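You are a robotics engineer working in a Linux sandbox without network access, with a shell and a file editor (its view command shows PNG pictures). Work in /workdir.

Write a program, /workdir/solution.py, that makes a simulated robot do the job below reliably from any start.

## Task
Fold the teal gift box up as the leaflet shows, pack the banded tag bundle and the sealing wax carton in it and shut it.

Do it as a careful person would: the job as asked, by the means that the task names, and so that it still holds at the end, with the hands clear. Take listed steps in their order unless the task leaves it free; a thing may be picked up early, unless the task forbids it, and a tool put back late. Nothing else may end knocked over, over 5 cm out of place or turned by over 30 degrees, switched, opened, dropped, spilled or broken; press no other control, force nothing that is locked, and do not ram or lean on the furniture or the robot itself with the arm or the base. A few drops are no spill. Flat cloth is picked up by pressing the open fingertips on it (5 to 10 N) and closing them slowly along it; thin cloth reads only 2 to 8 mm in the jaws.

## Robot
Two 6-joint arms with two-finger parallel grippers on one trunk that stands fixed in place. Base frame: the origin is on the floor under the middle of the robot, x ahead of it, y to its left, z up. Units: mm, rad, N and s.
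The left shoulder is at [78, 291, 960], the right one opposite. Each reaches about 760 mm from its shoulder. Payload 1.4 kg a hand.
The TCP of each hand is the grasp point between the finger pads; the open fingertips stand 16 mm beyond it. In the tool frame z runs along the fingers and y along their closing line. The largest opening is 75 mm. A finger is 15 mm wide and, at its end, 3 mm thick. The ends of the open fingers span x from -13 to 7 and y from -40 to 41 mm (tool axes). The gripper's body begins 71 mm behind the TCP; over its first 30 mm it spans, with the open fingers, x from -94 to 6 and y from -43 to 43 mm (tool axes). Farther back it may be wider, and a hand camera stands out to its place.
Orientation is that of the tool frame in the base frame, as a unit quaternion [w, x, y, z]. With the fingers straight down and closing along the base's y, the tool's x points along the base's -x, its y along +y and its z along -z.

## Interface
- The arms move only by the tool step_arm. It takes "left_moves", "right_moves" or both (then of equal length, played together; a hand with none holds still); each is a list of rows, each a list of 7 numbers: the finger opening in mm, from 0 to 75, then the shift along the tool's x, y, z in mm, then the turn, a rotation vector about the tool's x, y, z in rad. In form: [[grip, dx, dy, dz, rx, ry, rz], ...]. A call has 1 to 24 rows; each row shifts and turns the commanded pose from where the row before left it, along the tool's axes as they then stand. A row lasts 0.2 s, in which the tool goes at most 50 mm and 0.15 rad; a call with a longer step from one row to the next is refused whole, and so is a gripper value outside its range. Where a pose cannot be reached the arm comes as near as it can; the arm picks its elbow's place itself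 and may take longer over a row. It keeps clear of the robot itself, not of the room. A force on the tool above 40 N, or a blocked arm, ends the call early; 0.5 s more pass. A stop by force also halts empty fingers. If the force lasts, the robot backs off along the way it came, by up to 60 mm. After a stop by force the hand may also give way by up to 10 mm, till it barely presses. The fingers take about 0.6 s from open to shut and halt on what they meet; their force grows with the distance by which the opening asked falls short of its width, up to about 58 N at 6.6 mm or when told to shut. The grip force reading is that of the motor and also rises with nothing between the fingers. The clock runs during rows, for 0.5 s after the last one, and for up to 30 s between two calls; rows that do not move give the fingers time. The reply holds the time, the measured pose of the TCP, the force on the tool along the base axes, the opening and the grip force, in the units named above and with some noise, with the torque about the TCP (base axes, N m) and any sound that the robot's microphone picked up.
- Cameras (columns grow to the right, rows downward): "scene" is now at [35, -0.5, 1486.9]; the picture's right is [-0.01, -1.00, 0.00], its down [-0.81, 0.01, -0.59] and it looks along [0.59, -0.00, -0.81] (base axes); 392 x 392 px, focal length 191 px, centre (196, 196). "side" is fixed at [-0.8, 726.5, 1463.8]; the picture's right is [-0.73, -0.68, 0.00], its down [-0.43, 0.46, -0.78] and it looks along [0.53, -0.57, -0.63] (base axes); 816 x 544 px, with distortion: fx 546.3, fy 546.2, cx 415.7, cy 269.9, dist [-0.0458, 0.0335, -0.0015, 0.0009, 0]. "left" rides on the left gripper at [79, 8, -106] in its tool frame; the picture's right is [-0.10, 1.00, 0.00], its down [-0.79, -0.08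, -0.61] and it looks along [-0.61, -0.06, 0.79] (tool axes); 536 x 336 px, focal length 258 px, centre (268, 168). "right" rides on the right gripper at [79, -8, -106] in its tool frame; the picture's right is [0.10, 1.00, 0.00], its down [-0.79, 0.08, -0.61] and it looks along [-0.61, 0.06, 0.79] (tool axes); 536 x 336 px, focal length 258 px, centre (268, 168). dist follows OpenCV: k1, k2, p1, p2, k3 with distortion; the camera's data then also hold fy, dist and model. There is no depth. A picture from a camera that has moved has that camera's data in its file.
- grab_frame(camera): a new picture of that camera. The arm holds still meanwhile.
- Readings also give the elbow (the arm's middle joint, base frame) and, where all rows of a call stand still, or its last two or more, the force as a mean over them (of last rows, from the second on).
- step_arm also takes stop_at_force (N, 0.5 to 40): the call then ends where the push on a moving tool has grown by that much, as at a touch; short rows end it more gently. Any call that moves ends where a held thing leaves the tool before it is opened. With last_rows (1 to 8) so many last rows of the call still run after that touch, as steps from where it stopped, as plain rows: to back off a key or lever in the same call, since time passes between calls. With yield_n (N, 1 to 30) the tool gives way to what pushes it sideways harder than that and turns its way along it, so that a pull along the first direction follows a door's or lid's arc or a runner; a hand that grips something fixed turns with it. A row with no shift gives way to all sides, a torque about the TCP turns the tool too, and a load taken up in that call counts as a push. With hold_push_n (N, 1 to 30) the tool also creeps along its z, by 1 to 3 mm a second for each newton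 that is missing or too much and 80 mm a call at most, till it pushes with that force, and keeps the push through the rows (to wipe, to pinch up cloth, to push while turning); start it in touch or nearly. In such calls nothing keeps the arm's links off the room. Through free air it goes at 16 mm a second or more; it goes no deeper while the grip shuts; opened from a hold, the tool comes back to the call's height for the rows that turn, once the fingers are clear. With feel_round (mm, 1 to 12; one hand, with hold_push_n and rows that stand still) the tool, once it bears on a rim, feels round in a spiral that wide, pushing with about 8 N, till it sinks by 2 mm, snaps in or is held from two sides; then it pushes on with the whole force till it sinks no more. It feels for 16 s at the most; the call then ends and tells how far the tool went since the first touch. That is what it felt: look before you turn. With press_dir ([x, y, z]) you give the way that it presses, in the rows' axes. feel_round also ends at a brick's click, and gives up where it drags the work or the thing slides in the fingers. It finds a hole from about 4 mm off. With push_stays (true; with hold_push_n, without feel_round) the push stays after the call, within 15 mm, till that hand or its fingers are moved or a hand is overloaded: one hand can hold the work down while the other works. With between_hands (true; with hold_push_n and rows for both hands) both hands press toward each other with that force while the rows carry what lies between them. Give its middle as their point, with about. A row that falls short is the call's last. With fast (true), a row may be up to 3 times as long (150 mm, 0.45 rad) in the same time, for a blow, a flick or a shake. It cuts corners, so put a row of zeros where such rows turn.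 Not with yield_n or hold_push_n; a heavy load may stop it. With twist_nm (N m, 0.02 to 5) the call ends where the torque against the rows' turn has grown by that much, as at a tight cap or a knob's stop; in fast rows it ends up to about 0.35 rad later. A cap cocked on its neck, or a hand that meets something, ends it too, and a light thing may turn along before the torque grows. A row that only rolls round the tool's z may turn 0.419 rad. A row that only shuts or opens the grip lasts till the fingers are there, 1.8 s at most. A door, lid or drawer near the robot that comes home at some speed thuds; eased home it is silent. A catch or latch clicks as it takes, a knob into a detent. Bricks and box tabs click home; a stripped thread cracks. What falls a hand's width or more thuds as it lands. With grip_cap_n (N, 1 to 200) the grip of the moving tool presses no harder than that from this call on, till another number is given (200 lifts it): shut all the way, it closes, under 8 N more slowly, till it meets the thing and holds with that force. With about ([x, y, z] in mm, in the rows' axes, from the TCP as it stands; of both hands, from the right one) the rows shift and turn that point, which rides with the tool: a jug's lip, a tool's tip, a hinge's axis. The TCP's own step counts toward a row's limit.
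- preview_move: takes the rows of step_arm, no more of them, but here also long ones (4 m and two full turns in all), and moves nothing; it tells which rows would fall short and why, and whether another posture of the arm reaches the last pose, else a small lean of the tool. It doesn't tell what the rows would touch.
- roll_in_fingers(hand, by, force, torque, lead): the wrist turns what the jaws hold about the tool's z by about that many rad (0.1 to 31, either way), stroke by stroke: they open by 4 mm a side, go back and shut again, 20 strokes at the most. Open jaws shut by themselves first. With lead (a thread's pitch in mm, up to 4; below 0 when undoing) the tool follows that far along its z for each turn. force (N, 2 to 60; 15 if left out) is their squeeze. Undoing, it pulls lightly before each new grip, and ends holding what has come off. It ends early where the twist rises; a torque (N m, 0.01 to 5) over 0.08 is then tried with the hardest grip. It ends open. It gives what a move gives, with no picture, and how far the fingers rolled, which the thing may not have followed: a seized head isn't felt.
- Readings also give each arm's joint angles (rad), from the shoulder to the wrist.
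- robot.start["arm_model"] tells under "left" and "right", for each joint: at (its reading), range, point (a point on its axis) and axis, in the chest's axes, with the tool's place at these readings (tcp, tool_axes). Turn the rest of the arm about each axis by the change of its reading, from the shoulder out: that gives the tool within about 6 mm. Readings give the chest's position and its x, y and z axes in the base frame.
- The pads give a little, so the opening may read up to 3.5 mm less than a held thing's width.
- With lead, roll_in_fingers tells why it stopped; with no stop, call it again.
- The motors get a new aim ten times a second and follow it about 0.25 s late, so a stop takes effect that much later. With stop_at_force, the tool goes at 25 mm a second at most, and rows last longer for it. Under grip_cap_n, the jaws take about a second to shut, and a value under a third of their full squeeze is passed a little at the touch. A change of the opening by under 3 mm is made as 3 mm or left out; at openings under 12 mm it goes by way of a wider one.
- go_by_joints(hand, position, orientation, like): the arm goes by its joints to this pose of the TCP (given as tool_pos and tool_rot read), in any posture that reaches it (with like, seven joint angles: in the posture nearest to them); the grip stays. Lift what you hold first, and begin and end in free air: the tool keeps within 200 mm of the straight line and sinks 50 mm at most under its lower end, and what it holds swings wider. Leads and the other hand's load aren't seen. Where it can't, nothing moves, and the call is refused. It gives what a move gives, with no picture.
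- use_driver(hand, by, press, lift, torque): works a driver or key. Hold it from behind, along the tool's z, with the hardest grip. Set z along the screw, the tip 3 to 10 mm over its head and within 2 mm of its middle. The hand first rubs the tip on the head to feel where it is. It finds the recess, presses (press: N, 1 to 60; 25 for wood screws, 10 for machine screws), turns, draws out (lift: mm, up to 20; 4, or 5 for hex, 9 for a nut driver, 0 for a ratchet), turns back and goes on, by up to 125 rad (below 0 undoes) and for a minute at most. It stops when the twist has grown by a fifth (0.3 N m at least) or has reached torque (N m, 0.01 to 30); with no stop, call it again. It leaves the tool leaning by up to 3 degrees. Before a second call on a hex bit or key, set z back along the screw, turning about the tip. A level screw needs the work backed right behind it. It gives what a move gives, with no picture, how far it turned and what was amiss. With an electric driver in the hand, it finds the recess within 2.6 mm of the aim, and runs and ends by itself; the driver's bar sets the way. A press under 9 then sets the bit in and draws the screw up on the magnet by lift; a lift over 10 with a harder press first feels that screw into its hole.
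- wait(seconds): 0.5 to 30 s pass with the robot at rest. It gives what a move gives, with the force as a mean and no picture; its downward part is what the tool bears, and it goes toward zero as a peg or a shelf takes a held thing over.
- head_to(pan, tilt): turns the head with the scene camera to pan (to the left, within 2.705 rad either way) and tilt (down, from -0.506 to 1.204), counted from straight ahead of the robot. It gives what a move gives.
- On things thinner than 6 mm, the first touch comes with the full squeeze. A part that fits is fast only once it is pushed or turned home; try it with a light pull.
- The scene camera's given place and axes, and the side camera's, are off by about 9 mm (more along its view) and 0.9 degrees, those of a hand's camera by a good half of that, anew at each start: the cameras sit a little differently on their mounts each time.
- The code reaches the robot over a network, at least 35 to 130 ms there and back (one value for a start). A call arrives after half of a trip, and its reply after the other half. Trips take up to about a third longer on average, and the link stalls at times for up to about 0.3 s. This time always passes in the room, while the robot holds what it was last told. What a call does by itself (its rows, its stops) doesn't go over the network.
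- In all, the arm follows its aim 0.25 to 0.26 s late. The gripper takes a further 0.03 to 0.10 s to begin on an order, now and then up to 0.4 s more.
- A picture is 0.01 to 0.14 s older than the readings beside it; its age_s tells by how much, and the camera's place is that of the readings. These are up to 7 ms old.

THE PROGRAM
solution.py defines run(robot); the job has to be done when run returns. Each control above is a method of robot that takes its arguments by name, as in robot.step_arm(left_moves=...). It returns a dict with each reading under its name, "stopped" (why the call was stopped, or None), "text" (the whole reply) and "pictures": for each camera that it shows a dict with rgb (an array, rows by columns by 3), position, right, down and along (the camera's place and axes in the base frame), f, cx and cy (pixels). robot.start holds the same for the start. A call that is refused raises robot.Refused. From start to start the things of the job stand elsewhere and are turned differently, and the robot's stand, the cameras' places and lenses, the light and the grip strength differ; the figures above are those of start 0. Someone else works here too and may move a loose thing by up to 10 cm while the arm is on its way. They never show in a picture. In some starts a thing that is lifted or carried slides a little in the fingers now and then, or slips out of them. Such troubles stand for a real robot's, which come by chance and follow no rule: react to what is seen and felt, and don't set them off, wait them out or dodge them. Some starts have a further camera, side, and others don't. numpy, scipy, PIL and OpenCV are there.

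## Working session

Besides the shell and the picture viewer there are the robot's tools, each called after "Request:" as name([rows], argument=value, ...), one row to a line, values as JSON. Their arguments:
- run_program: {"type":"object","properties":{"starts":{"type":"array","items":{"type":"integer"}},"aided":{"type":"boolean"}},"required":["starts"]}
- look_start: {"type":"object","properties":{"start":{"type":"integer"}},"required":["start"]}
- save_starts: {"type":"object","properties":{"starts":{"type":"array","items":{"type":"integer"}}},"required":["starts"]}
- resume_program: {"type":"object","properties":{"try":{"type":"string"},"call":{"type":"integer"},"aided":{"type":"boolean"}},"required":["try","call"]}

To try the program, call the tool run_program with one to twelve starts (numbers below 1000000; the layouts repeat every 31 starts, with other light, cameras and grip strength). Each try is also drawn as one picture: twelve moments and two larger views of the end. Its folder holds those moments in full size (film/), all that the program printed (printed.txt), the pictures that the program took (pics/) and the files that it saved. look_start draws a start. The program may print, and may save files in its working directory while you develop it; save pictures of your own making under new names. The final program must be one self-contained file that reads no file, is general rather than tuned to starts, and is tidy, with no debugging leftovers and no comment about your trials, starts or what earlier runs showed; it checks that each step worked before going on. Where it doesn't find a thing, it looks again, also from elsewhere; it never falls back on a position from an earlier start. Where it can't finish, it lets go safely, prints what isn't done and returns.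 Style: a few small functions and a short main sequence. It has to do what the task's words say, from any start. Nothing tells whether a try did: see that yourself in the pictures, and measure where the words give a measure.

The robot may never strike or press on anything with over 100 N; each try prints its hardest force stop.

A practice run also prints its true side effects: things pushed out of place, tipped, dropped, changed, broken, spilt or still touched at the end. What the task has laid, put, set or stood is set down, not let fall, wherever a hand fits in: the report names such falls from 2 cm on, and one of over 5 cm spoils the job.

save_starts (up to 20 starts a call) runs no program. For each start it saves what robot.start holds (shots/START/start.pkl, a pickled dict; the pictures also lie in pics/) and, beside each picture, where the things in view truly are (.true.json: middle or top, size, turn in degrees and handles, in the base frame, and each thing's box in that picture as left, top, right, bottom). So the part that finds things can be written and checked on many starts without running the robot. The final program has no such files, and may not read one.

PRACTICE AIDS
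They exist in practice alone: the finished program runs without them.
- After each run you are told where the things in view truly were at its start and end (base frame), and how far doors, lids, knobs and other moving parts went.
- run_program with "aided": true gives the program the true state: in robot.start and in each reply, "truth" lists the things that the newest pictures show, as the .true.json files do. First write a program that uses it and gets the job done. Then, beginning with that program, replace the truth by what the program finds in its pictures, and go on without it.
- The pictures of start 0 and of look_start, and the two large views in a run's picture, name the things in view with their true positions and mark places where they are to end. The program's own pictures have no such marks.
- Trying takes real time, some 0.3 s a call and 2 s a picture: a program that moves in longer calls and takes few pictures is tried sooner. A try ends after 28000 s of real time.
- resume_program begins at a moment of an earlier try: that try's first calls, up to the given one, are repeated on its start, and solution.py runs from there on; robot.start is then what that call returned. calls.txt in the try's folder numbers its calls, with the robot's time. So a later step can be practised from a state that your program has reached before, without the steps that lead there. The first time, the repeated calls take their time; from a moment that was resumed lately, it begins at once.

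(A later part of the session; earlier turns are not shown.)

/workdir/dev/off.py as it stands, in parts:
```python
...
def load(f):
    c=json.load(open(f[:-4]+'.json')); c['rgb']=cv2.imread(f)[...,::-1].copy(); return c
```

```bash
cd /workdir; cat dev/ops2.py dev/ops3.py dev/ops4.py dev/x_tuck.py dev/b.sh dev/fake.py dev/o.py
```

```text
def tip_corners(w): return np.array([(x,s*(w/2+t),TIP) for x in(-8,7) for s in(-1,1) for t in(0,3)])
def touched(g,hand,height=0):
    b=g.belief; arm=g.arms[hand]; low=lambda x: apply(b.tool(hand,arm.q,x),tip_corners(arm.width))[:,2].min()-TABLE
    was=low(b.x); b.learn(low,height,1); print(f'   touch {was:.1f} -> {low(b.x):.1f}')
def show(g,names=('front','top','inner','near','far','near front ear','far front ear')):
    g.picture('scene'); t=g.robot.angles(); print('      ',' '.join(f'{ABB[n]}={t[n]:.0f}' for n in names),'F',fmt(g.reply['right_wrist_force'],0),fmt(g.reply['left_wrist_force'],0))
def pinch_aims(name,angle,along,pitch,flip,tilt,press):
    origin,out,L=FLAT[name]; F=flat_pose(*origin,out,0); s=-1 if flip else 1; dz=7.5*abs(sin(pitch))
    at=lambda x,z,w,pace=30,push=0: Aim((x,along,z+dz),hand_axes(180*flip,tilt,0,pitch*s),w,pace=pace,push=(0,0,-push)).seen_from(F)
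    out=20*cos(angle)
    return dict(above=at(out,68,45),down=at(out,16,45,20),shut=at(1,16,0),press=at(1,16,0,push=press))
def best_pinch(g,hand,name,busy,press=20):
    ang=g.belief.angles(); best=(-1e9,)
    for along,pitch,flip,tilt in product((-40,-20,0,20,40),range(-30,31,10),(0,1),(0,-8)):
        A=pinch_aims(name,ang[name],along,pitch,flip,tilt,press); r=room(g,hand,[A['above'],A['down'],A['press']])
        if r<.02: continue
        c=clear(g,[A['down']],(name,'base')); G=min(gap(arm_of(g,hand,A[k]),busy) for k in('above','press'))
        s=min(r,.15)*30+min(c,10)*.5-abs(pitch)*.04-abs(along)*.01+tilt*.2+min(G-60,0)*.5
        if s>best[0]: best=(s,A,f'pinch {name} {along,pitch,flip,tilt} r{r:.2f} c{c:.0f} G{G:.0f}')
    print(best[2]); return best[1]
def pinch(g,hand,A):
    g.travel(hand,A['above'],68); g.go({hand:[A['above'],A['down']]}); g.go({hand:[A['shut']]},grip_cap_n=30); g.go({hand:[A['press']]},tag='pinch')
def unpinch(g,hand,A):
    g.go({hand:[A['shut'],A['down'],A['down'],A['above']]},grip_cap_n=200)
def roll_aims(along,pitch,flip):
    F=flat_pose(along,0,90,0); s=-1 if flip else 1; dz=7.5*abs(sin(pitch))
    def at(v,z,lean,w,push=(0,0),pace=12,order=None,roll=0):
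        return Aim((v,0,z+dz),hand_axes(180*flip,lean,0,pitch*s),w if order is None else order,(0,-s*w/2,TIP),(push[0],0,push[1]),pace).seen_from(F)
    def arc(a,r,rest,off=0):
        f=(6.4*max(min(a-rest,.6*a),0)+2.5*max(a-70,0))/r; d=HALF+off
        return at(-86.6-r*cos(a)-d*sin(a),max(HALF+r*sin(a)-d*cos(a),2),50,75,(f*sin(a),f*cos(a)))
    return dict(above=at(-165,60,50,75,pace=40),land=[at(-160,12,50,75,pace=25),at(-160,2,50,75,(0,-5),5)],
        first=[at(-142,2,50,75,(1,-1))]+[arc(a,50,0) for a in(15,35,55,75,90)]+still(arc(90,50,0),6),
        again=[arc(60,50,60).but(pace=25),arc(40,50,60,12).but(pace=25),arc(45,31,50,8).but(pace=25)]+[arc(a,31,50) for a in(60,75,90)],
        over=[at(-88,31,50,56,(9,0))]*2+[at(-88,31,40,55,(7,-3)),at(-88,27,31,54,(2,-12))],
        ease=[at(-88,31,36,54,(7,-2))]+still(at(-88,31,36,54,(7,-2)),2),
        down=[at(-88,26,28,51,(6,-9)),at(-88,18,18,43,(5,-10)),at(-88,13,8,31,(4,-7)),at(-88,12,2,20,(3,-4))],
        shut=[at(-88,12,0,9,(0,-2),order=0)],
        wiggle=[at(-88,12,a,9,(0,-2),20,0) for a in(7,-7,0)],
        off=[at(-103,13,0,40)]*2+[at(-103,75,0,40,pace=30)])
def roll(g,hand=RIGHT,stop=None):
    b=g.belief; other=OTHER[hand]; c=[]; ang=b.angles()
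    for along,pitch,flip in product((0,-12,12),range(-40,41,10),(0,1)):
        A=roll_aims(along,pitch,flip); r=room(g,hand,[A['above']]+[A[k][-1] for k in('land','again','over','down','shut','off')])
        if r>.05:
            cl=clear(g,[A['down'][-1]],('base','front','top','inner'),{'near front ear':90,'far front ear':90,'near':85,'far':85})
            c.append((min(r,.15)-abs(pitch)*.003+min(cl,8)*.01-abs(along)*.0005,along,pitch,flip,round(r,2),round(cl)))
    print('roll',max(c)[1:]); plan=max(c)[1:4]; A=roll_aims(*plan)
    busy=np.vstack([arm_of(g,hand,A[k][-1]) for k in('again','over','down','shut')])
    H=best_pinch(g,other,'far',busy); pinch(g,other,H)
    g.travel(hand,A['above']); g.go({hand:[A['above']]}); b.unsettle(2,1); g.look(hand)
    g.go({hand:A['land']},tag='land',grip_cap_n=200); touched(g,hand); g.mark()
    def both(k,**kw):
        aims=A[k]; h=H['press']; g.go({hand:aims,other:[h.but(push=h.push-a.push*(1,1,0)*.7) for a in aims]},tag=k,**kw); show(g)
    for k in('first','again','over'): both(k)
    g.picture(hand); g.mark()
    unpinch(g,other,H); show(g); H=best_pinch(g,other,'near',busy); pinch(g,other,H); show(g); g.mark()
    for k in('ease','down'): both(k); g.picture(hand)
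    both('shut',grip_cap_n=200); both('wiggle'); g.picture(hand)
    g.go({hand:A['off']},tag='off'); unpinch(g,other,H); g.park(other); show(g); g.mark()
def click(g,hand=RIGHT):
    best=(-1e9,)
    for flip,pitch,lean in product((0,1),range(-30,31,10),range(-30,31,10)):
        a=Aim((0,-83,56),hand_axes(180*flip,lean,0,pitch),36,push=(0,0,-16),pace=8); r=room(g,hand,[a,a.shifted(0,0,25).but(push=(0,0,0))])
        s=min(r,.12)*300-abs(pitch)*.5-abs(lean)*1.5
        if s>best[0]: best=(s,a,(flip,pitch,lean,round(r,2)))
    print('click',best[2]); a=best[1]; up=a.shifted(0,0,22).but(push=(0,0,0),pace=30)
    g.travel(hand,up,78); g.go({hand:[up]}); g.belief.unsettle(3,2); g.look(hand)
    g.go({hand:[up,a.but(push=(0,0,0)),a]+still(a,3)},tag='click'); g.go({hand:[up]}); show(g)

def resync(g):
    for h in HANDS:
        w=g.robot.start[h+'_gripper_width']
        g.take(g.robot.step_arm(**{h+'_moves':[[min(75,max(w+12,30)),0,0,-6,0,0,0]]*12},stop_at_force=.5,grip_cap_n=200))
        g.arms[h].start_afresh(); g.arms[h].opening=g.arms[h].width; g.arms[h].bias*=0
def over_aims(name,along,pitch,flip,last=14,P=27):
    origin,out,L=FLAT[name]; F=flat_pose(*origin,out,0); dz=7.5*abs(sin(pitch)); s=-1 if flip else 1; x=-52
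    def at(z,w,lean,push=0,pace=30,dx=0): return Aim((x+dx,along,z+dz),hand_axes(180*flip,lean,0,pitch*s),w,(0,-s*w/2,TIP),(0,0,-push),pace).seen_from(F)
    return dict(above=at(60,75,10,dx=12),land=[at(12,75,10,dx=10),at(8,75,10),at(2,75,10,6,6),at(2,75,10,P*.8)],
        close=[at(2,w,t,P,12) for w,t in((72,16),(68,22),(63,26),(58,29),(52,31),(46,33),(40,33),(35,32))],
        more=[at(2,w,t,P) for w,t in((31,28),(27,24),(25,last))],free=[at(3,35,30,12),at(3,55,28,5),at(4,75,15),at(8,75,12,dx=6),at(60,75,10,dx=10)])
def overfold(g,name,hand=LEFT,alongs=(0,),last=14):
    c=[]
    for along,pitch,flip in product(alongs,(0,10,-10,20,-20,30,-30),(0,1)):
        A=over_aims(name,along,pitch,flip,last); r=room(g,hand,[A['above'],A['land'][-1],A['close'][-1],A['more'][-1]])
        c.append((min(r,.15)-abs(pitch)*.003+.03*(abs(g.arms[hand].q-commanded(g,hand,A['above'])[0]).max()<.5),along,pitch,flip))
    print(name,max(c)); A=over_aims(name,*max(c)[1:],last); g.travel(hand,A['above']); g.go({hand:[A['above']]}); g.look(hand)
    g.go({hand:A['land']},tag='land',grip_cap_n=200)
    g.go({hand:A['close']},tag='close'); g.picture(hand); g.say(g.reply[hand+'_gripper_force'])
    g.go({hand:A['more']+still(A['more'][-1],12)},tag='more'); g.picture(hand); g.say(g.reply[hand+'_gripper_force'])
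    g.go({hand:A['free']}); g.belief.unsettle(3,1.5); g.look(hand); g.say()

def ear_aims(name,angles,flip,lean,pitch,last,W=62,r=40,h=24):
    side=PANELS[name][0]; s=1 if side=='far' else -1; t=1 if 'back' in name else -1
    axes=hand_axes(180*flip,lean,0,pitch); k=np.sign(axes[0,1])*s      # +k*y is the outer finger
    spot=(s*(94+h),t*(83.3+r)); rest=angles[name]; way=[]
    for i,a in enumerate([rest]+[a for a in(25,50,70,90,110) if a>rest+5]):
        aim,out,back=touching(name,{**angles,name:a},spot,axes,W,point=(0,-k*W/2,TIP))
        if i==0: way.append(aim.but(place=aim.place+back*12))
        way.append(aim.but(push=-out*1.3*max(0,min(a-rest,.47*a))/r,pace=15))
    squeeze=[]
    for a in [a for a in(122,135,148) if a<last-4]+[last]:
        F=panel_frames({**angles,name:a}); aim=touching(name,{**angles,name:a},spot,axes,W,point=(0,-k*W/2,TIP))[0]
        for w in range(W,3,-1):
            b=aim.but(opening=w,point=(0,-k*w/2,TIP)); B=moved(b.tool(),hand_balls(w)[k*hand_balls(w)[:,1]>0])
            if panel_gap(B,F,side)<0: break
        squeeze.append(b.but(pace=15))
    return way,squeeze
def ear(g,hand,name,last,holds):
    b=g.belief; other=OTHER[hand]; c=[]; ang=b.angles()
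    for flip,lean,pitch in product((0,1),(0,-10,10,20,30),(0,-15,15,-30,30)):
        axes=hand_axes(180*flip,lean,0,pitch); p=apply(panel_frames(ang)[name],(*np.mean(PANELS[name][3],0),0))
        if room(g,hand,[Aim(p,axes)])<.05: continue
        way,sq=ear_aims(name,ang,flip,lean,pitch,last); r=room(g,hand,[way[0],way[0].shifted(0,0,55),way[-1],sq[-1]])
        c.append((min(r,.15)-abs(lean)*.003-abs(pitch)*.002-sq[-1].opening*.002,flip,lean,pitch,round(r,2),[a.opening for a in sq]))
    plan=max(c)[1:4]; print(name,max(c)[1:]); way,sq=ear_aims(name,ang,*plan,last)
    h=best_hold(g,other,holds,np.vstack([arm_of(g,hand,a) for a in(way[0].shifted(0,0,55),way[0],way[-1],sq[-1])]),13)
    g.rise(other,80)
    if gap(g.commanded_balls(other),arm_of(g,hand,way[0].shifted(0,0,60)))<APART+10: g.park(other)
    g.travel(hand,way[0]); hold(g,other,h); b.unsettle(2,1); g.look(hand); way,sq=ear_aims(name,b.angles(),*plan,last)
    g.go({hand:way},tag='push',grip_cap_n=14); g.go({hand:sq+still(sq[-1],12)},tag='squeeze'); g.picture(hand); g.say()
    g.go({hand:[a.but(push=(0,0,0),pace=30) for a in sq[::-1]+way[:0:-1][:2]]+[way[-2].but(push=(0,0,0)).shifted(0,0,55)]},grip_cap_n=200)
    b.expect(name,.57*last,8); b.unsettle(2,1); g.look(hand); g.say()

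def lift_aims(name,angle,along,pitch,flip,t1):
    origin,out,L=FLAT[name]; F=flat_pose(*origin,out,0); e=L*cos(angle)+HALF*sin(angle); dz=7.5*abs(sin(pitch))
    s=-1 if flip else 1; P=PAR['P']; t0=PAR['t0'] if angle<8 else -2
    a=min((67 if angle<8 else 69)-e,30)
    def at(z,lean,opening,push=0,pace=40,order=None,x=-a):
        return Aim((x-3,along,z+dz),hand_axes(180*flip,lean,0,pitch*s),opening if order is None else order,(0,-s*(opening/2+3),TIP),(0,0,-push),pace).seen_from(F)
    w=a+e; w0=min(75,w+8); top=max(25,L*sin(angle)+12)
    return dict(above=at(top,0,w0,x=-a+1),land=[at(10,t0/2,w0,x=-a+1),at(2,t0/2,w0,6,5,x=-a-1)],
        near=[at(2,t0,w,6),at(2,t0,w,P)],shut=[at(2,t0,w,P,order=0)],
        tilt=[at(2.5,t1,w,P,28 if angle<8 else 20,0)],ease=still(at(2.5,t1,w,P,19,0),2 if angle<8 else 8)+[at(2.5,t1,w,10,19,0)],
        free=[at(4,t1,w,0,order=75),at(10,t1,w,0,order=75),at(55,10,75,x=-a-6)],w=w)
def best_lift(g,hand,name,angle,alongs=(0,),need=.05):
    for t1 in (36,32,28):
        c=[]
        for along,pitch,flip in product(alongs,(0,10,-10,20,-20,30,-30),(0,1)):
            A=lift_aims(name,angle,along,pitch,flip,t1); r=room(g,hand,[A['above'],A['near'][-1]]+A['tilt'])
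            if r>need and clear(g,A['tilt']+A['near'][-1:],[n for n in PANELS if name in lineage(n) or n in lineage(name)+['base']])>4: c.append((min(r,.12)-abs(pitch)*.005-abs(along)*.0002+.03*(abs(g.arms[hand].q-commanded(g,hand,A['above'])[0]).max()<.5),along,pitch,flip,t1))
        if c: return max(c)[1:]
def lift(g,hand,name,alongs=(0,)):
    b=g.belief; arm=g.arms[hand]; log=[]
    def now(): return b.angles()[name]+(b.angles()['top'] if name=='inner' else 0)
    def note(k):
        t=g.robot.angles(); log.append(f'{k} g{arm.width:.0f}/{g.reply[hand+"_gripper_force"]:.0f} F{g.reply[hand+"_wrist_force"][2]:.0f} a{t.get(name,0)+(t.get("top",0) if name=="inner" else 0):.0f}')
    plan=best_lift(g,hand,name,now(),alongs)
    if plan is None: print('no plan',name); return False
    A=lift_aims(name,now(),*plan)
    if abs(arm.q-commanded(g,hand,A['above'])[0]).max()>.3:
        g.travel(hand,A['above']); g.go({hand:[A['above']]}); g.look(hand); A=lift_aims(name,now(),*plan)
    g.go({hand:[A['above']]+A['land']+A['near']},grip_cap_n=200)
    g.go({hand:A['shut']},grip_cap_n=16 if now()<8 else 22 if now()<28 else 28); note(f'w{A["w"]:.0f}')
    if arm.width>28: g.go({hand:A['tilt']+A['ease']}); note('tilt')
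    g.go({hand:A['free']},grip_cap_n=200) or g.go({hand:A['free'][1:]}); b.expect(name,now()*1.5+15,12)
    b.unsettle(3,1.5); g.look(hand); g.say(name,plan,' | '.join(log))
    return True
PAR['t0']=-7

LIDS=('back','lid','flap','near wing','far wing')
def lid_at(g,b,l): return {**g.belief.angles(),'back':b,'lid':l}
def flap_aims(g,pitch,flip):
    s=-1 if flip else 1; flap=g.belief.angles()['flap']
    def at(psi,w,r=12,pace=30):
        F=panel_frames(lid_at(g,.57*psi,.43*psi))['flap']
        return Aim(apply(F,(0,300.6+r+7.5*abs(sin(pitch)),0)),hand_axes(90+180*flip,min(psi,48)+flap-90,90,pitch*s),w,pace=pace)
    return dict(above=at(0,40,60),down=at(0,40,pace=20),shut=at(0,0),up=[at(p,0) for p in(15,30,45,60)]+still(at(60,0),10)+[at(36,0)],off=[at(36,40)]*2+[at(36,40,70)])
def raise_lid(g,hand=LEFT):
    b=g.belief; other=OTHER[hand]; c=[]
    for pitch,flip in product((0,10,-10,20,-20,30,-30),(0,1)):
        A=flap_aims(g,pitch,flip); r=room(g,hand,[A['above'],A['down'],A['up'][3],A['off'][-1]]); c.append((min(r,.15)-abs(pitch)*.003,pitch,flip,round(r,2)))
    print('flap',max(c)); plan=max(c)[1:3]; A=flap_aims(g,*plan)
    g.travel(hand,A['above']); g.go({hand:[A['above']]}); g.look(hand)
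    h=best_hold(g,other,[(0,0),(0,-20),(30,-10),(-30,-10)],arm_of(g,hand,A['up'][3]),13); hold(g,other,h); A=flap_aims(g,*plan)
    g.go({hand:[A['down']]}); g.go({hand:[A['shut']]},grip_cap_n=25,tag='pinch'); g.go({hand:A['up'][:-1]},tag='up'); show(g,LIDS)
    g.go({hand:A['up'][-1:]}); g.go({hand:A['off']},grip_cap_n=200); b.expect('back',19,5); b.expect('lid',14,5); g.look('scene'); show(g,LIDS); g.mark()
def lid_aim(g,b,l,s,tilt,pitch,flip,push=(0,0,0),pace=20):
    axes=hand_axes(90+180*flip,tilt,-90,pitch*(-1 if flip else 1))
    return touching('lid',lid_at(g,b,l),(0,137.6+s),axes,0,5,drop=np.clip((65-b-l)*.6,0,22))[0].but(push=vec(*push),pace=pace)
def shut(g,hand=LEFT):
    b=g.belief; other=OTHER[hand]; ang=b.angles(); c=[]
    def aims(pitch,flip):
        at=lambda *a,**k: lid_aim(g,*a,pitch,flip,**k)
        first=[at(8,-2,150,45),at(17,0,145,45),at(30,2,140,45),at(50,5,130,45),at(72,8,120,45),at(90,10,115,45),at(90,22,115,38),at(90,35,115,30)]
        return dict(above=first[0].shifted(0,22,0),first=first+still(first[-1],4),
          enter=[at(90,46,115,25,push=(0,-.5,-1),pace=10),at(90,60,115,18,push=(0,-.5,-1.5),pace=10)],
          down=[at(90,72,115,12,push=(0,-.5,-2),pace=10),at(90,82,115,8,push=(0,0,-3),pace=8),at(90,90,115,5,push=(0,0,-4),pace=6),at(90,90,115,5,push=(0,0,-10),pace=6)])
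    for pitch,flip in product((0,15,-15,30,-30),(0,1)):
        A=aims(pitch,flip); r=room(g,hand,[A['above'],A['first'][0],A['first'][4],A['first'][-1],A['enter'][0],A['down'][-1]]); c.append((min(r,.15)-abs(pitch)*.003,pitch,flip,round(r,2)))
    print('shut',max(c)); A=aims(*max(c)[1:3])
    g.travel(hand,A['above'],100); g.go({hand:[A['above']]},tag='above'); g.picture(hand)
    g.go({hand:A['first']},tag='first'); show(g,LIDS); g.mark()
    R=g.belief.box()[:3,:3].T@g.aimed(other)[:3,:3]; p=apply(inv(b.box())@g.aimed(other),FINGERTIPS)
    g.go({other:[Aim(p+(0,0,8),R),Aim((p[0],-60,70),R),Aim((p[0],-170,90),R)]},tag='out'); show(g,LIDS); g.mark()
    for a in A['enter']+A['down']: g.go({hand:[a]},tag='in'); show(g,LIDS)
    g.go({hand:still(a,10)}); g.picture(other); g.picture('side') if 'side' in g.robot.start['pictures'] else 0; g.mark()
    g.go({hand:[a.but(push=(0,0,0)),a.but(push=(0,0,0),pace=30).shifted(0,40,100)]},tag='off'); show(g,LIDS); g.robot.wait(seconds=3); show(g,LIDS); g.picture(other); g.mark()
STATE='/workdir/runs/046_start12/state503.pkl'
def backstop(g,hand=RIGHT):
    c=[]
    for flip,lean,side in product((0,1),(45,52),(0,15,-15,30,-30)):
        a=Aim((0,-97,32),hand_axes(180*flip,lean,90+side),70); r=room(g,hand,[a,a.shifted(0,-15,50)])
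        c.append((min(r,.15)-abs(side)*.003,flip,lean,side,a))
    best=max(c,key=lambda x:x[0]); print('backstop',best[:4]); a=best[4]
    g.travel(hand,a.shifted(0,-15,0)); g.go({hand:[a.shifted(0,-15,30)]}); g.belief.unsettle(2,1); g.look(hand)
    g.go({hand:[a.shifted(0,-15,0),a.but(pace=10)]},tag='stop'); return a
def flap_aims(g,pitch,flip):
    s=-1 if flip else 1; flap=g.belief.angles()['flap']; b0=g.belief.angles()['back']
    def at(psi,w,r=12,pace=30):
        F=panel_frames(lid_at(g,0,psi))['flap']
        return Aim(apply(F,(0,300.6+r+7.5*abs(sin(pitch)),0)),hand_axes(90+180*flip,min(psi+flap-90,55),90,pitch*s),w,pace=pace)
    return dict(above=at(0,40,60),down=at(0,40,pace=20),shut=at(0,0),up=[at(p,0) for p in(15,30,45,65)]+still(at(65,0),12)+[at(50,0),at(36,0)],off=[at(36,40)]*2+[at(36,40,70)])
def crease_lid(g,hand=LEFT):
    b=g.belief; other=OTHER[hand]; c=[]
    for pitch,flip in product((0,10,-10,20,-20,30,-30),(0,1)):
        A=flap_aims(g,pitch,flip); r=room(g,hand,[A['above'],A['down'],A['up'][3],A['off'][-1]]); c.append((min(r,.15)-abs(pitch)*.003,pitch,flip,round(r,2)))
    print('flap',max(c)); plan=max(c)[1:3]; A=flap_aims(g,*plan)
    g.travel(hand,A['above']); g.go({hand:[A['above']]}); g.look(hand)
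    busy=np.vstack([arm_of(g,hand,a) for a in (A['up'][3],A['off'][-1])]); best=(-1e9,); frames=[panel_frames(lid_at(g,0,65))]
    for place in((0,112),(0,122),(-30,118),(30,118)):
        for key,axes in orientations(g,other,place,rolls=(-90,-60,-30,0,30,60,90),leans=(30,40,50),sides=(-20,0,20,40)):
            a=Aim((*place,4),axes,0,push=(0,0,-9)); r=room(g,other,[a,a.shifted(0,0,70).but(push=(0,0,0))])
            if r<.05: continue
            cl=min(box_gap(a.balls(True),F,('base','back')) for F in frames); G=gap(arm_of(g,other,a),busy)
            s=min(r,.15)*30+min(cl,12)-key[1]*.08+min(G-60,0)*.5
            if s>best[0]: best=(s,a,f'hold {place} {key} r{r:.2f} c{cl:.0f} G{G:.0f}')
    print(best[2]); hold(g,other,best[1]); A=flap_aims(g,*plan)
    g.go({hand:[A['down']]}); g.go({hand:[A['shut']]},grip_cap_n=25,tag='pinch'); g.go({hand:A['up'][:-2]},tag='up'); show(g,LIDS)
    g.go({hand:A['up'][-2:]}); g.go({hand:A['off']},grip_cap_n=200); b.expect('back',0,2); b.expect('lid',30,5); g.look('scene'); show(g,LIDS); g.mark()


def unfold(g,hand=LEFT):
    b=g.belief; c=[]
    def aims(pitch,flip):
        s=-1 if flip else 1
        def at(l,f,w,r=14,pace=25):
            F=panel_frames({**lid_at(g,0,l),'flap':f})['flap']
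            return Aim(apply(F,(0,300.6+r+7.5*abs(sin(pitch)),0)),hand_axes(90+180*flip,l+f-90,90,pitch*s),w,pace=pace)
        return dict(above=at(27,101,40,55),down=at(27,101,40),shut=at(27,101,0),un=[at(22,70,0),at(20,34,0)]+still(at(20,34,0),14)+[at(25,62,0)],off=[at(25,62,40)]*2+[at(25,62,40,70)])
    for pitch,flip in product((0,10,-10,20,-20,30,-30),(0,1)):
        A=aims(pitch,flip); r=room(g,hand,[A['above'],A['down'],A['un'][1],A['off'][-1]]); c.append((min(r,.15)-abs(pitch)*.003,pitch,flip,round(r,2)))
    print(max(c)); A=aims(*max(c)[1:3])
    g.go({hand:[A['above'],A['down']]}); g.go({hand:[A['shut']]},grip_cap_n=45,tag='pinch'); g.go({hand:A['un'][:-1]},tag='un'); show(g,LIDS)
    g.go({hand:A['un'][-1:]}); g.go({hand:A['off']},grip_cap_n=200); g.look('scene'); show(g,LIDS); g.mark()
def servo(g,hand,aim,axis,others={},gain=.2,tries=3):
    for _ in range(tries):
        short=(aim.place-apply(inv(g.belief.box())@g.tool(hand),aim.point))@axis
        if abs(short)<2: break
        aim=aim.but(push=aim.push+vec(*axis)*np.clip(gain*short,-3,3)); g.go({hand:[aim],**others},tag='servo')
    return aim
def main(g):
    hand=LEFT; other=RIGHT; b=g.belief; c=[]
    l0=23; b.expect('flap',70,1)
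    def aims(pitch,flip):
        def at(bk,l,s,tilt,f=0,pace=15):
            a=touching('lid',lid_at(g,bk,l),(0,137.6+s),hand_axes(90+180*flip,tilt,-90,pitch*(-1 if flip else 1)),0,5,drop=np.clip((65-bk-l)*.6,0,22))[0]
            return a.but(push=f*vec(0,-sin(bk+l),cos(bk+l)),pace=pace)
        first=[at(0,l0,140,48,0,25),at(12,35,130,48,0,25),at(28,40,110,48,1,25),at(42,30,50,48,2,25),at(55,30,16,48,3)]
        return dict(above=first[0].shifted(0,25,0),first=first,up=[at(72,32,14,48,4),at(90,32,14,48,5)]+still(at(90,32,14,48,5),6),
          enter=[at(90,45,28,42,4,8),at(90,56,34,35,4.5,6)],low=lambda l,f: at(88,l,34,28,0,6).but(push=vec(*f)))
    for pitch,flip in product((0,15,-15,30,-30,-45,45),(0,1)):
        A=aims(pitch,flip); r=room(g,hand,[A['above'].shifted(0,15,45),A['first'][0],A['first'][2],A['first'][-1],A['enter'][0],A['low'](90,(0,0,-10))]); c.append((min(r,.15)-abs(pitch)*.003,pitch,flip,round(r,2)))
    print('shut',max(c)); A=aims(*max(c)[1:3])
    low=A['low']
    c=[]; b.expect('back',90,1); b.expect('lid',54,1)
    def tuck(flip,pitch,side):
        ang=b.angles(); f0=ang['flap']; psi=ang['back']+ang['lid']
        def at(th,f,r=26):
            a,out,back=touching('flap',{**ang,'lid':180-th-ang['back'],'flap':f},(0,300.6+r),hand_axes(90+180*flip,52,90+side,pitch),0)
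            d=vec(0,86.6,52.4)-a.place; return a.but(push=d/norm(d)*3*max(f-f0,0)/r,pace=8),back
        a,back=at(180-psi,f0)
        return dict(near=a.but(place=a.place+back*18,pace=30),push=[a,at(31,max(85,f0+5))[0],at(29,97)[0],at(28,106)[0]],down=[at(20,105)[0],at(12,101)[0]])
    for flip,pitch,side in product((0,1),(0,15,-15),(0,-15,15)):
        T=tuck(flip,pitch,side); r=room(g,other,[T['near'],T['push'][-1],T['down'][-1]]); c.append((min(r,.15)-abs(pitch)*.003-abs(side)*.002,flip,pitch,side,round(r,2)))
    print('tuck',max(c)); plan=max(c)[1:4]; T=tuck(*plan)
    L=[low(l,(0,-.5*a.push[1],-5.5-.2*a.push[1])) for l,a in zip((62,63,65,66),T['push'])]
    [(g.go({hand:[l],other:[t]},tag='push'),show(g,LIDS)) for l,t in zip(L,T['push'])]; a=servo(g,other,T['push'][-1],(0,1,0)); show(g,LIDS); g.picture(other); g.mark()
    more=a.push-T['push'][-1].push; d=T['down'][-1]; d=d.but(push=d.push+more+(0,0,-1))
    g.go({hand:[low(72,L[-1].push+(0,0,-1))],other:[T['down'][0].but(push=T['down'][0].push+more)]},tag='down'); show(g,LIDS)
    g.go({hand:[low(80,L[-1].push+(0,0,-2))],other:[d]},tag='down'); show(g,LIDS); g.picture(other); g.mark()
    g.go({hand:[low(82,(0,-1,-9))]*2,other:[d.but(push=(0,0,0)).shifted(0,-10,2),d.but(push=(0,0,0),pace=25).shifted(0,-25,40)]},tag='let'); show(g,LIDS); g.picture(other); g.mark()
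    top=Aim((0,-50,57),d.axes,0,push=(0,0,-8),pace=8)
    g.go({hand:[low(84,(0,-1,-9)),low(90,(0,-1,-9))],other:[top.shifted(0,0,45).but(push=(0,0,0),pace=25),top]},tag='home'); g.go({other:still(top,8)}); show(g,LIDS); g.picture(other); g.mark()
    g.go({hand:[low(90,(0,0,0)),low(90,(0,0,0)).but(pace=30).shifted(0,50,90)],other:[top.but(push=(0,0,0)),top.but(push=(0,0,0),pace=30).shifted(0,-70,60)]},tag='off'); show(g,LIDS); g.robot.wait(seconds=4); show(g,LIDS); g.picture(other); g.picture(hand); g.mark()
#!/bin/bash
cd /workdir; cat src/[a-y]_*.py dev/devrig.py "$@" > solution.py; python3 -m py_compile solution.py && echo built
"""A kinematic stand-in for the robot: checks that a script runs and stays in reach."""
import sys,pickle,os
src=open('/workdir/solution.py').read(); exec(compile(src,'solution.py','exec'))
from scipy.spatial.transform import Rotation
class Fake:
    class Refused(Exception): pass
    def __init__(s,start):
        s.start=dict(pickle.load(open(f'/workdir/shots/{start}/start.pkl','rb')))
        import json,glob
        s.start['truth']=json.load(open(glob.glob(f'/workdir/shots/{start}/pics/*scene*true.json')[0]))['things']
        s.T={h:pose(s.start[h+'_tool_pos'],Rotation.from_quat(np.roll(s.start[h+'_tool_rot'],-1)).as_matrix()) for h in HANDS}; s.w={h:75 for h in HANDS}; s.t=0
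    def reply(s):
        r={'stopped':None,'time':s.t}
        for h in HANDS: r.update({h+'_tool_pos':s.T[h][:3,3],h+'_tool_rot':np.roll(Rotation.from_matrix(s.T[h][:3,:3]).as_quat(),1),h+'_gripper_width':s.w[h],h+'_wrist_force':[0,0,0],h+'_gripper_force':0})
        return r
    def step_arm(s,**kw):
        for h in HANDS:
            for row in kw.get(h+'_moves',[]):
                k=3 if kw.get('fast') else 1
                assert norm(row[1:4])<=50*k and norm(row[4:])<=.15*k and 0<=row[0]<=75,row
                s.T[h]=s.T[h]@nudge(vec(*row[1:])); s.w[h]=row[0]
        s.t+=.5+.2*max(len(kw.get(h+'_moves',[])) for h in HANDS)
        G=gap(*[arm_balls(h,backward(h,s.T[h]),s.w[h]) for h in HANDS])
        if G<45: print('   GAP',round(G))
        return s.reply()
    def wait(s,seconds): s.t+=seconds; return s.reply()
    def head_to(s,**k): return s.reply()
    def grab_frame(s,camera): return {'pictures':s.start['pictures']}
def nolook(s,camera,picture=None): return True
Dev.look=nolook
os.makedirs('/tmp/fake_start%s'%sys.argv[1],exist_ok=True); os.chdir('/tmp/fake_start%s'%sys.argv[1])
f=Fake(int(sys.argv[1])%31)
if STATE:
    d=pickle.load(open(STATE,'rb')); f.T={h:d['arms'][h]['command'] for h in HANDS}; f.start['truth']=[]
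if os.environ.get('PRE'): exec(os.environ['PRE'])
run(f)
import sys,json,glob
for _f in sorted(glob.glob('/workdir/src/[a-y]_*.py'))+['/workdir/dev/devrig.py']: exec(compile(open(_f).read(),_f,'exec'))
np.set_printoptions(linewidth=200,suppress=True,precision=2)
```

View /workdir/v/s1.png

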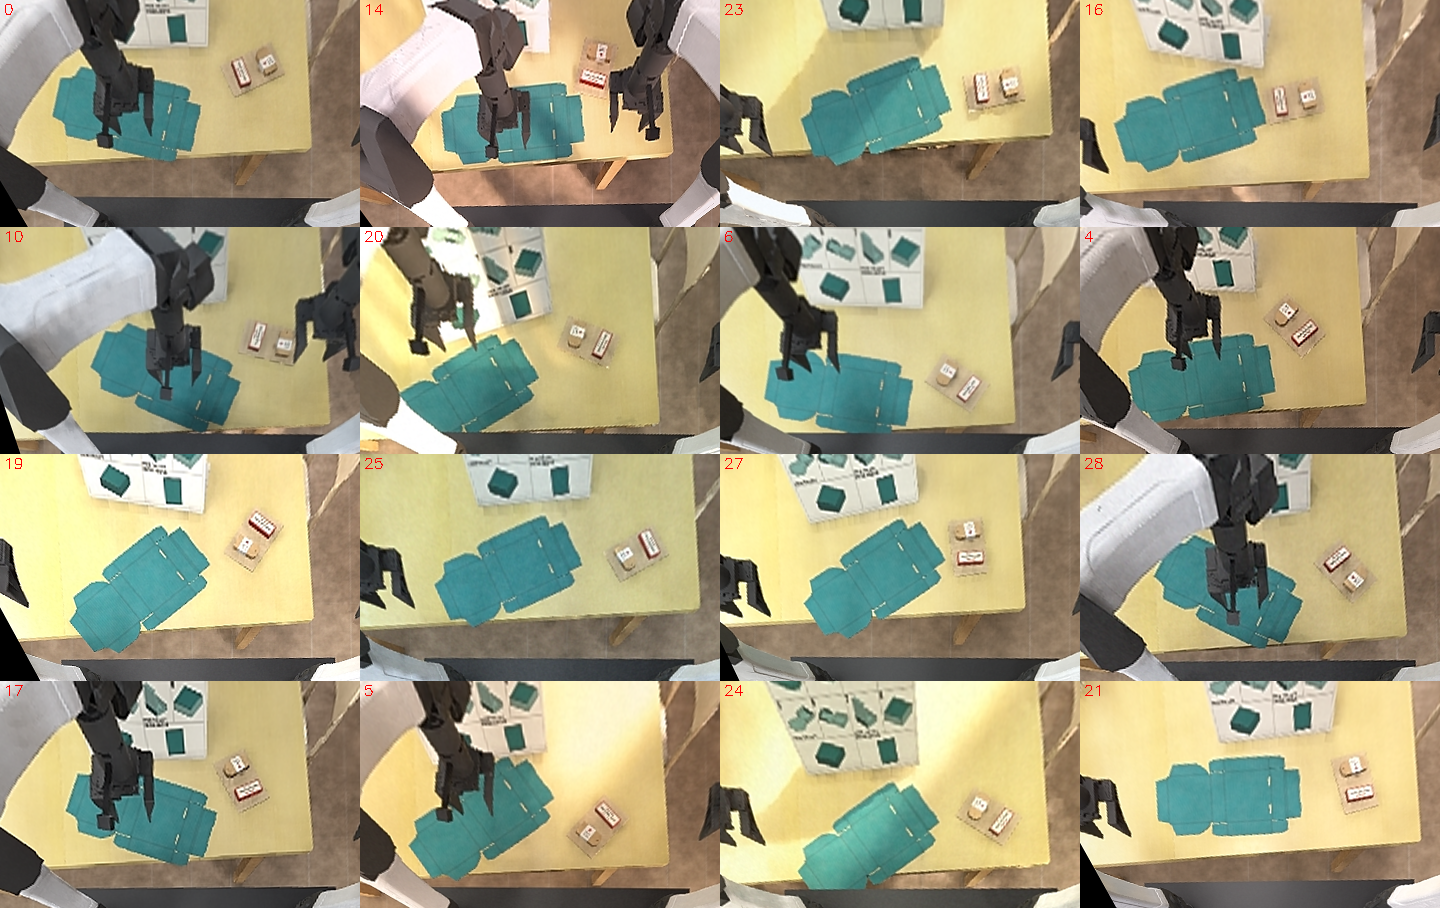

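```bash
cd /workdir; python3 - <<'E'
import pickle,numpy as np
L=pickle.load(open('v/layouts.pkl','rb'))
np.set_printoptions(suppress=True,precision=0,linewidth=200)
print(type(L))
for k in (range(31)):
    d=L[k]; print(k,*[f"{a}={np.round(np.array(b,float)).astype(int).ravel().tolist()}".replace(' ','') for a,b in d.items()])
E
ls runs | tr '\n' ' '; ls runs/*/look*.pkl | wc -l
```

```text
<class 'dict'>
0 box=[488,198,-12] edge=[362,0] items=[687,-248,644,-157] yaws=[28,21] leaf=[742]
1 box=[469,169,-18] edge=[290,0] items=[564,-96,494,-167] yaws=[139,132] leaf=[704]
2 box=[399,111,20] edge=[238,0] items=[461,-191,453,-291] yaws=[178,171] leaf=[534]
3 box=[408,242,26] edge=[230,0] items=[555,-130,495,-210] yaws=[146,139] leaf=[532]
4 box=[383,219,9] edge=[268,0] items=[605,-25,533,-95] yaws=[137,130] leaf=[710]
5 box=[475,209,36] edge=[244,0] items=[375,-126,449,-194] yaws=[-130,-137] leaf=[640]
6 box=[330,215,-9] edge=[196,0] items=[405,-114,348,-197] yaws=[149,142] leaf=[646]
7 box=[462,159,30] edge=[254,0] items=[579,-235,581,-135] yaws=[2,-5] leaf=[580]
8 box=[465,165,24] edge=[182,0] items=[377,-291,390,-192] yaws=[-4,-11] leaf=[614]
9 box=[402,113,22] edge=[194,0] items=[328,-292,341,-193] yaws=[-4,-11] leaf=[554]
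10 box=[367,62,-22] edge=[188,0] items=[513,-303,537,-206] yaws=[-11,-18] leaf=[484]
11 box=[498,227,-1] edge=[310,0] items=[496,-69,464,-164] yaws=[165,158] leaf=[724]
12 box=[427,179,8] edge=[204,0] items=[447,-126,348,-142] yaws=[102,95] leaf=[652]
13 box=[380,128,9] edge=[210,0] items=[536,-221,531,-121] yaws=[6,-1] leaf=[546]
14 box=[499,108,5] edge=[346,0] items=[751,-150,653,-127] yaws=[80,73] leaf=[516]
15 box=[457,164,-6] edge=[306,0] items=[485,-157,547,-234] yaws=[-138,-145] leaf=[742]
16 box=[499,264,17] edge=[258,0] items=[566,-94,542,3] yaws=[17,10] leaf=[528]
17 box=[442,141,-17] edge=[278,0] items=[632,-139,543,-184] yaws=[120,113] leaf=[656]
18 box=[441,126,-10] edge=[274,0] items=[511,-158,536,-255] yaws=[-163,-170] leaf=[606]
19 box=[483,162,39] edge=[288,0] items=[586,-178,668,-235] yaws=[-122,-129] leaf=[730]
20 box=[365,286,32] edge=[194,0] items=[547,-63,512,-157] yaws=[163,156] leaf=[518]
21 box=[504,113,2] edge=[302,0] items=[595,-272,498,-297] yaws=[107,100] leaf=[722]
22 box=[418,69,-9] edge=[244,0] items=[502,-235,588,-185] yaws=[-57,-64] leaf=[632]
23 box=[534,102,20] edge=[400,0] items=[604,-312,585,-214] yaws=[14,7] leaf=[840]
24 box=[392,138,36] edge=[178,0] items=[478,-210,424,-294] yaws=[150,143] leaf=[612]
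25 box=[538,129,25] edge=[328,0] items=[557,-242,606,-329] yaws=[-147,-154] leaf=[682]
26 box=[525,158,22] edge=[340,0] items=[604,-166,506,-149] yaws=[83,76] leaf=[606]
27 box=[520,132,34] edge=[338,0] items=[654,-155,554,-168] yaws=[100,93] leaf=[696]
28 box=[414,118,-26] edge=[238,0] items=[479,-286,551,-217] yaws=[-43,-50] leaf=[516]
29 box=[431,63,7] edge=[198,0] items=[380,-225,463,-281] yaws=[-121,-128] leaf=[632]
30 box=[395,179,14] edge=[202,0] items=[471,-174,536,-98] yaws=[-37,-44] leaf=[588]
003_start18 004_start18 005_start29 006_start29 007_start13 007_start22 007_start29 008_start29 009_start29 010_start29 010_start60 010_start91 011_start37 011_start6 011_start68 011_start99 012_start37 012_start6 012_start68 013_start37 014_start37 015_start37 016_start37 017_start30 018_start30 019_start30 019_start61 020_start12 021_start12 021_start43 021_start74 022_start12 022_start43 022_start74 023_start12 024_start12 025_start12 026_start12 027_start12 028_start12 029_start12 030_start12 031_start12 032_start12 033_start12 034_start12 035_start12 036_start12 037_start12 038_start12 039_start12 040_start12 041_start12 042_start12 043_start12 044_start12 045_start12 046_start12 047_start12 048_start12 255
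```

```bash
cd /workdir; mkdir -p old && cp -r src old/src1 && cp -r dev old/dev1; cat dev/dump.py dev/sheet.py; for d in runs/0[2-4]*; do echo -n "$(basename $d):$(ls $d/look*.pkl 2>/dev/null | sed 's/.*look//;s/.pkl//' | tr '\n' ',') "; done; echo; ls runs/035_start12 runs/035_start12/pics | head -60
```

```text
import sys,pickle,cv2
for f in sys.argv[1:]:
    d=pickle.load(open(f,'rb')); p=d['picture']; n='/tmp/'+f.split('/')[-2][:3]+'_'+f[-7:-4]+p['name'][0]+'.png'; cv2.imwrite(n,p['rgb'][...,::-1]); print(n)
#!/usr/bin/env python3
"""sheet.py out cols scale files..."""
import sys,cv2,numpy as np,os
out,cols,sc=sys.argv[1],int(sys.argv[2]),float(sys.argv[3])
ims=[]
for f in sys.argv[4:]:
    im=cv2.imread(f); k=sc*536/im.shape[1]
    im=cv2.resize(im,None,fx=k,fy=k,interpolation=cv2.INTER_CUBIC if k>1 else cv2.INTER_AREA)
    cv2.putText(im,os.path.basename(f)[:-4],(3,14),0,.5,(0,0,255),1); ims.append(im)
H=max(i.shape[0] for i in ims);W=max(i.shape[1] for i in ims)
ims=[np.pad(i,((0,H-i.shape[0]),(0,W-i.shape[1]),(0,0))) for i in ims]
while len(ims)%cols: ims.append(ims[0]*0)
cv2.imwrite('/workdir/v/'+out+'.png',np.vstack([np.hstack(ims[i:i+cols]) for i in range(0,len(ims),cols)]))
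020_start12:003,005,007,009,013,015,017,019,021,025,031,036,041,046,050,056,062,068,074,079,092, 021_start12:003,005,007,009,013,015,017,019,021,025,029,033,037,041,045,049,053,057,061,065,069,073,077,081,085, 021_start43:003,005,007,009,013,015,017,019,021,025,029,033,037,041,045,049,053,057,061,065,069,073,077,081, 021_start74:003,005,007,009,013,015,017,019,021,025,029,033,037,041,045,049,053,057,061,065,069,073,077,081, 022_start12:003,005,007,009,011,013,017,022,027,032,037,041,046,051,056,060,065, 022_start43:003,005,007,009,011,013,017,023,028,034,038,043,048,054, 022_start74:003,005,007,009,011,013,017,022,027,032,036,041,046,050,056, 023_start12:070,074,079,084,090,095,101,106,112,117,123, 024_start12:128,133,138,143,149,173, 025_start12:127,129,131,136,141,146,151,156,163,169,175,193, 026_start12:196, 027_start12:198, 028_start12: 029_start12: 030_start12: 031_start12: 032_start12: 033_start12: 034_start12:177,211, 035_start12:244,245,248,253,259,263,270,274,279,285,289,296, 036_start12:083,090,094,101, 037_start12:300,307,311,318, 038_start12:322,327,332,337,341,348,353,358,364,369, 039_start12:377,381,386,390,395,399,403,407,411,415,422, 040_start12:426,433,437,444,448,457, 041_start12: 042_start12: 043_start12:462, 044_start12:461,471,479, 045_start12:479, 046_start12:480,488,502, 047_start12: 048_start12: 
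runs/035_start12:
calls.txt
film.png
fit244.png
fit245.png
fit248.png
fit253.png
fit259.png
fit263.png
fit270.png
fit274.png
fit279.png
fit285.png
fit289.png
fit296.png
log.pkl
look244.pkl
look245.pkl
look248.pkl
look253.pkl
look259.pkl
look263.pkl
look270.pkl
look274.pkl
look279.pkl
look285.pkl
look289.pkl
look296.pkl
printed.txt
solution.py
state259.pkl
state270.pkl
state285.pkl
state296.pklls: cannot access 'runs/035_start12/pics': No such file or directory
```

```bash
cd /workdir; F=$(python3 dev/dump.py runs/022_start12/look027.pkl runs/022_start43/look034.pkl runs/036_start12/look094.pkl runs/025_start12/look141.pkl runs/034_start12/look177.pkl runs/035_start12/look253.pkl runs/038_start12/look348.pkl runs/039_start12/look403.pkl runs/046_start12/look488.pkl); python3 dev/sheet.py a 3 1 $F; cat runs/035_start12/printed.txt | head -60; tail -60 runs/035_start12/solution.py | cut -c1-220
```

```text
   !238 stopp: stopped in row 1 (left hand): the force on the tool changed by as much as was asked; the comman
   !239 stopp: stopped in row 1 (right hand): the force on the tool changed by as much as was asked; the comma
244 462s near=89 nfe=90 front=90 top=84 inner=95 far=89
253 479s far wing (0, 0, 1, 34, 52) w67 g59/13 F24 a1 | tilt g34/0 F4 a20 fw=20 box[415 177 9]
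259 500s far wing (0, 0, 1, 46, 52) w67 g66/15 F23 a21 | tilt g15/2 F7 a110 | over g2/36 F18 a138 fw=78 box[416 173 9]
MARK 259 
264 506s land l e[-10 1 -3] g74 
265 508s close l e[-3 2 -3] g26 fw=139
266 508s 1.2 
267 512s more l e[4 1 5] g8 fw=146
268 512s 27.8 
270 514s fw=84
MARK 270 
279 532s flap (0, 0, 0, 34, 52) w67 g66/14 F24 a0 | tilt g41/0 F6 a22 flap=22
285 553s flap (0, 0, 0, 46, 52) w66 g66/16 F26 a22 | tilt g2/55 F7 a135 | over g2/34 F12 a143 flap=80 box[412 180 9]
MARK 285 
290 559s land l e[-0 -4 -2] g74 
291 561s close l e[1 3 -2] g25 flap=132
292 561s 0.2 
293 565s more l e[1 9 4] g9 flap=148
294 565s 34.1 
296 567s flap=85
MARK 296 
real 536
        shut=[at(-88,12,0,9,(0,-2),order=0)],
        wiggle=[at(-88,12,a,9,(0,-2),20,0) for a in(7,-7,0)],
        off=[at(-103,13,0,40)]*2+[at(-103,75,0,40,pace=30)])
def roll(g,hand=RIGHT,stop=None):
    b=g.belief; other=OTHER[hand]; c=[]; ang=b.angles()
    for along,pitch,flip in product((0,-12,12),range(-40,41,10),(0,1)):
        A=roll_aims(along,pitch,flip); r=room(g,hand,[A['above']]+[A[k][-1] for k in('land','again','over','down','shut','off')])
        if r>.05:
            cl=clear(g,[A['down'][-1]],('base','front','top','inner'),{'near front ear':90,'far front ear':90,'near':85,'far':85})
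            c.append((min(r,.15)-abs(pitch)*.003+min(cl,8)*.01-abs(along)*.0005,along,pitch,flip,round(r,2),round(cl)))
    print('roll',max(c)[1:]); plan=max(c)[1:4]; A=roll_aims(*plan)
    busy=np.vstack([arm_of(g,hand,A[k][-1]) for k in('again','over','down','shut')])
    H=best_pinch(g,other,'far',busy); pinch(g,other,H)
    g.travel(hand,A['above']); g.go({hand:[A['above']]}); b.unsettle(2,1); g.look(hand)
    g.go({hand:A['land']},tag='land',grip_cap_n=200); touched(g,hand); g.mark()
    def both(k,**kw):
        aims=A[k]; h=H['press']; g.go({hand:aims,other:[h.but(push=h.push-a.push*(1,1,0)*.7) for a in aims]},tag=k,**kw); show(g)
    for k in('first','again','over'): both(k)
    g.picture(hand); g.mark()
    unpinch(g,other,H); show(g); H=best_pinch(g,other,'near',busy); pinch(g,other,H); show(g); g.mark()
    for k in('ease','down'): both(k); g.picture(hand)
    both('shut',grip_cap_n=200); both('wiggle'); g.picture(hand)
    g.go({hand:A['off']},tag='off'); unpinch(g,other,H); g.park(other); show(g); g.mark()
def click(g,hand=RIGHT):
    best=(-1e9,)
    for flip,pitch,lean in product((0,1),range(-30,31,10),range(-30,31,10)):
        a=Aim((0,-83,56),hand_axes(180*flip,lean,0,pitch),36,push=(0,0,-16),pace=8); r=room(g,hand,[a,a.shifted(0,0,25).but(push=(0,0,0))])
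        s=min(r,.12)*300-abs(pitch)*.5-abs(lean)*1.5
        if s>best[0]: best=(s,a,(flip,pitch,lean,round(r,2)))
    print('click',best[2]); a=best[1]; up=a.shifted(0,0,22).but(push=(0,0,0),pace=30)
    g.travel(hand,up,78); g.go({hand:[up]}); g.belief.unsettle(3,2); g.look(hand)
    g.go({hand:[up,a.but(push=(0,0,0)),a]+still(a,3)},tag='click'); g.go({hand:[up]}); show(g)

def resync(g):
    for h in HANDS:
        w=g.robot.start[h+'_gripper_width']
        g.take(g.robot.step_arm(**{h+'_moves':[[min(75,max(w+12,30)),0,0,-6,0,0,0]]*12},stop_at_force=.5,grip_cap_n=200))
        g.arms[h].start_afresh(); g.arms[h].opening=g.arms[h].width; g.arms[h].bias*=0
def over_aims(name,along,pitch,flip,tilt=30,x=-40,P=20):
    origin,out,L=FLAT[name]; F=flat_pose(*origin,out,0); dz=7.5*abs(sin(pitch)); s=-1 if flip else 1
    def at(z,w,push=0,pace=30,lean=tilt,x=x): return Aim((x,along,z+dz),hand_axes(180*flip,lean,0,pitch*s),w,(0,-s*w/2,TIP),(0,0,-push),pace).seen_from(F)
    return dict(above=at(45,75),land=[at(10,75),at(2,75,6,6),at(2,75,P)],close=[at(2,w,P) for w in(65,55,45,38,31,25)],
        more=[at(2,w,P) for w in(20,15,11,8)],free=[at(3,30,10),at(3,50,5),at(4,75),at(45,75)])
def overfold(g,name,hand=LEFT,alongs=(0,)):
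    c=[]
    for along,pitch,flip in product(alongs,(0,10,-10,20,-20,30,-30),(0,1)):
        A=over_aims(name,along,pitch,flip); r=room(g,hand,[A['above'],A['land'][-1],A['more'][-1]])
        c.append((min(r,.15)-abs(pitch)*.003+.03*(abs(g.arms[hand].q-commanded(g,hand,A['above'])[0]).max()<.5),along,pitch,flip))
    A=over_aims(name,*max(c)[1:]); g.travel(hand,A['above']); g.go({hand:[A['above']]}); g.look(hand)
    g.go({hand:A['land']},tag='land',grip_cap_n=200)
    g.go({hand:A['close']},tag='close'); g.picture(hand); g.say(g.reply[hand+'_gripper_force'])
    g.go({hand:A['more']+still(A['more'][-1],12)},tag='more'); g.picture(hand); g.say(g.reply[hand+'_gripper_force'])
    g.go({hand:A['free']}); g.belief.unsettle(3,1.5); g.look(hand); g.say()
STATE='/workdir/runs/030_start12/state229.pkl'
def main(g):
    g.robot.n=237; g.take(g.robot.start); resync(g)
    for h in HANDS: g.rise(h,90)
    g.park(*HANDS); g.look('scene'); g.say(); g.look(LEFT)
    fold(g,'far wing'); overfold(g,'far wing'); g.mark()
    fold(g,'flap'); overfold(g,'flap'); g.mark()
```

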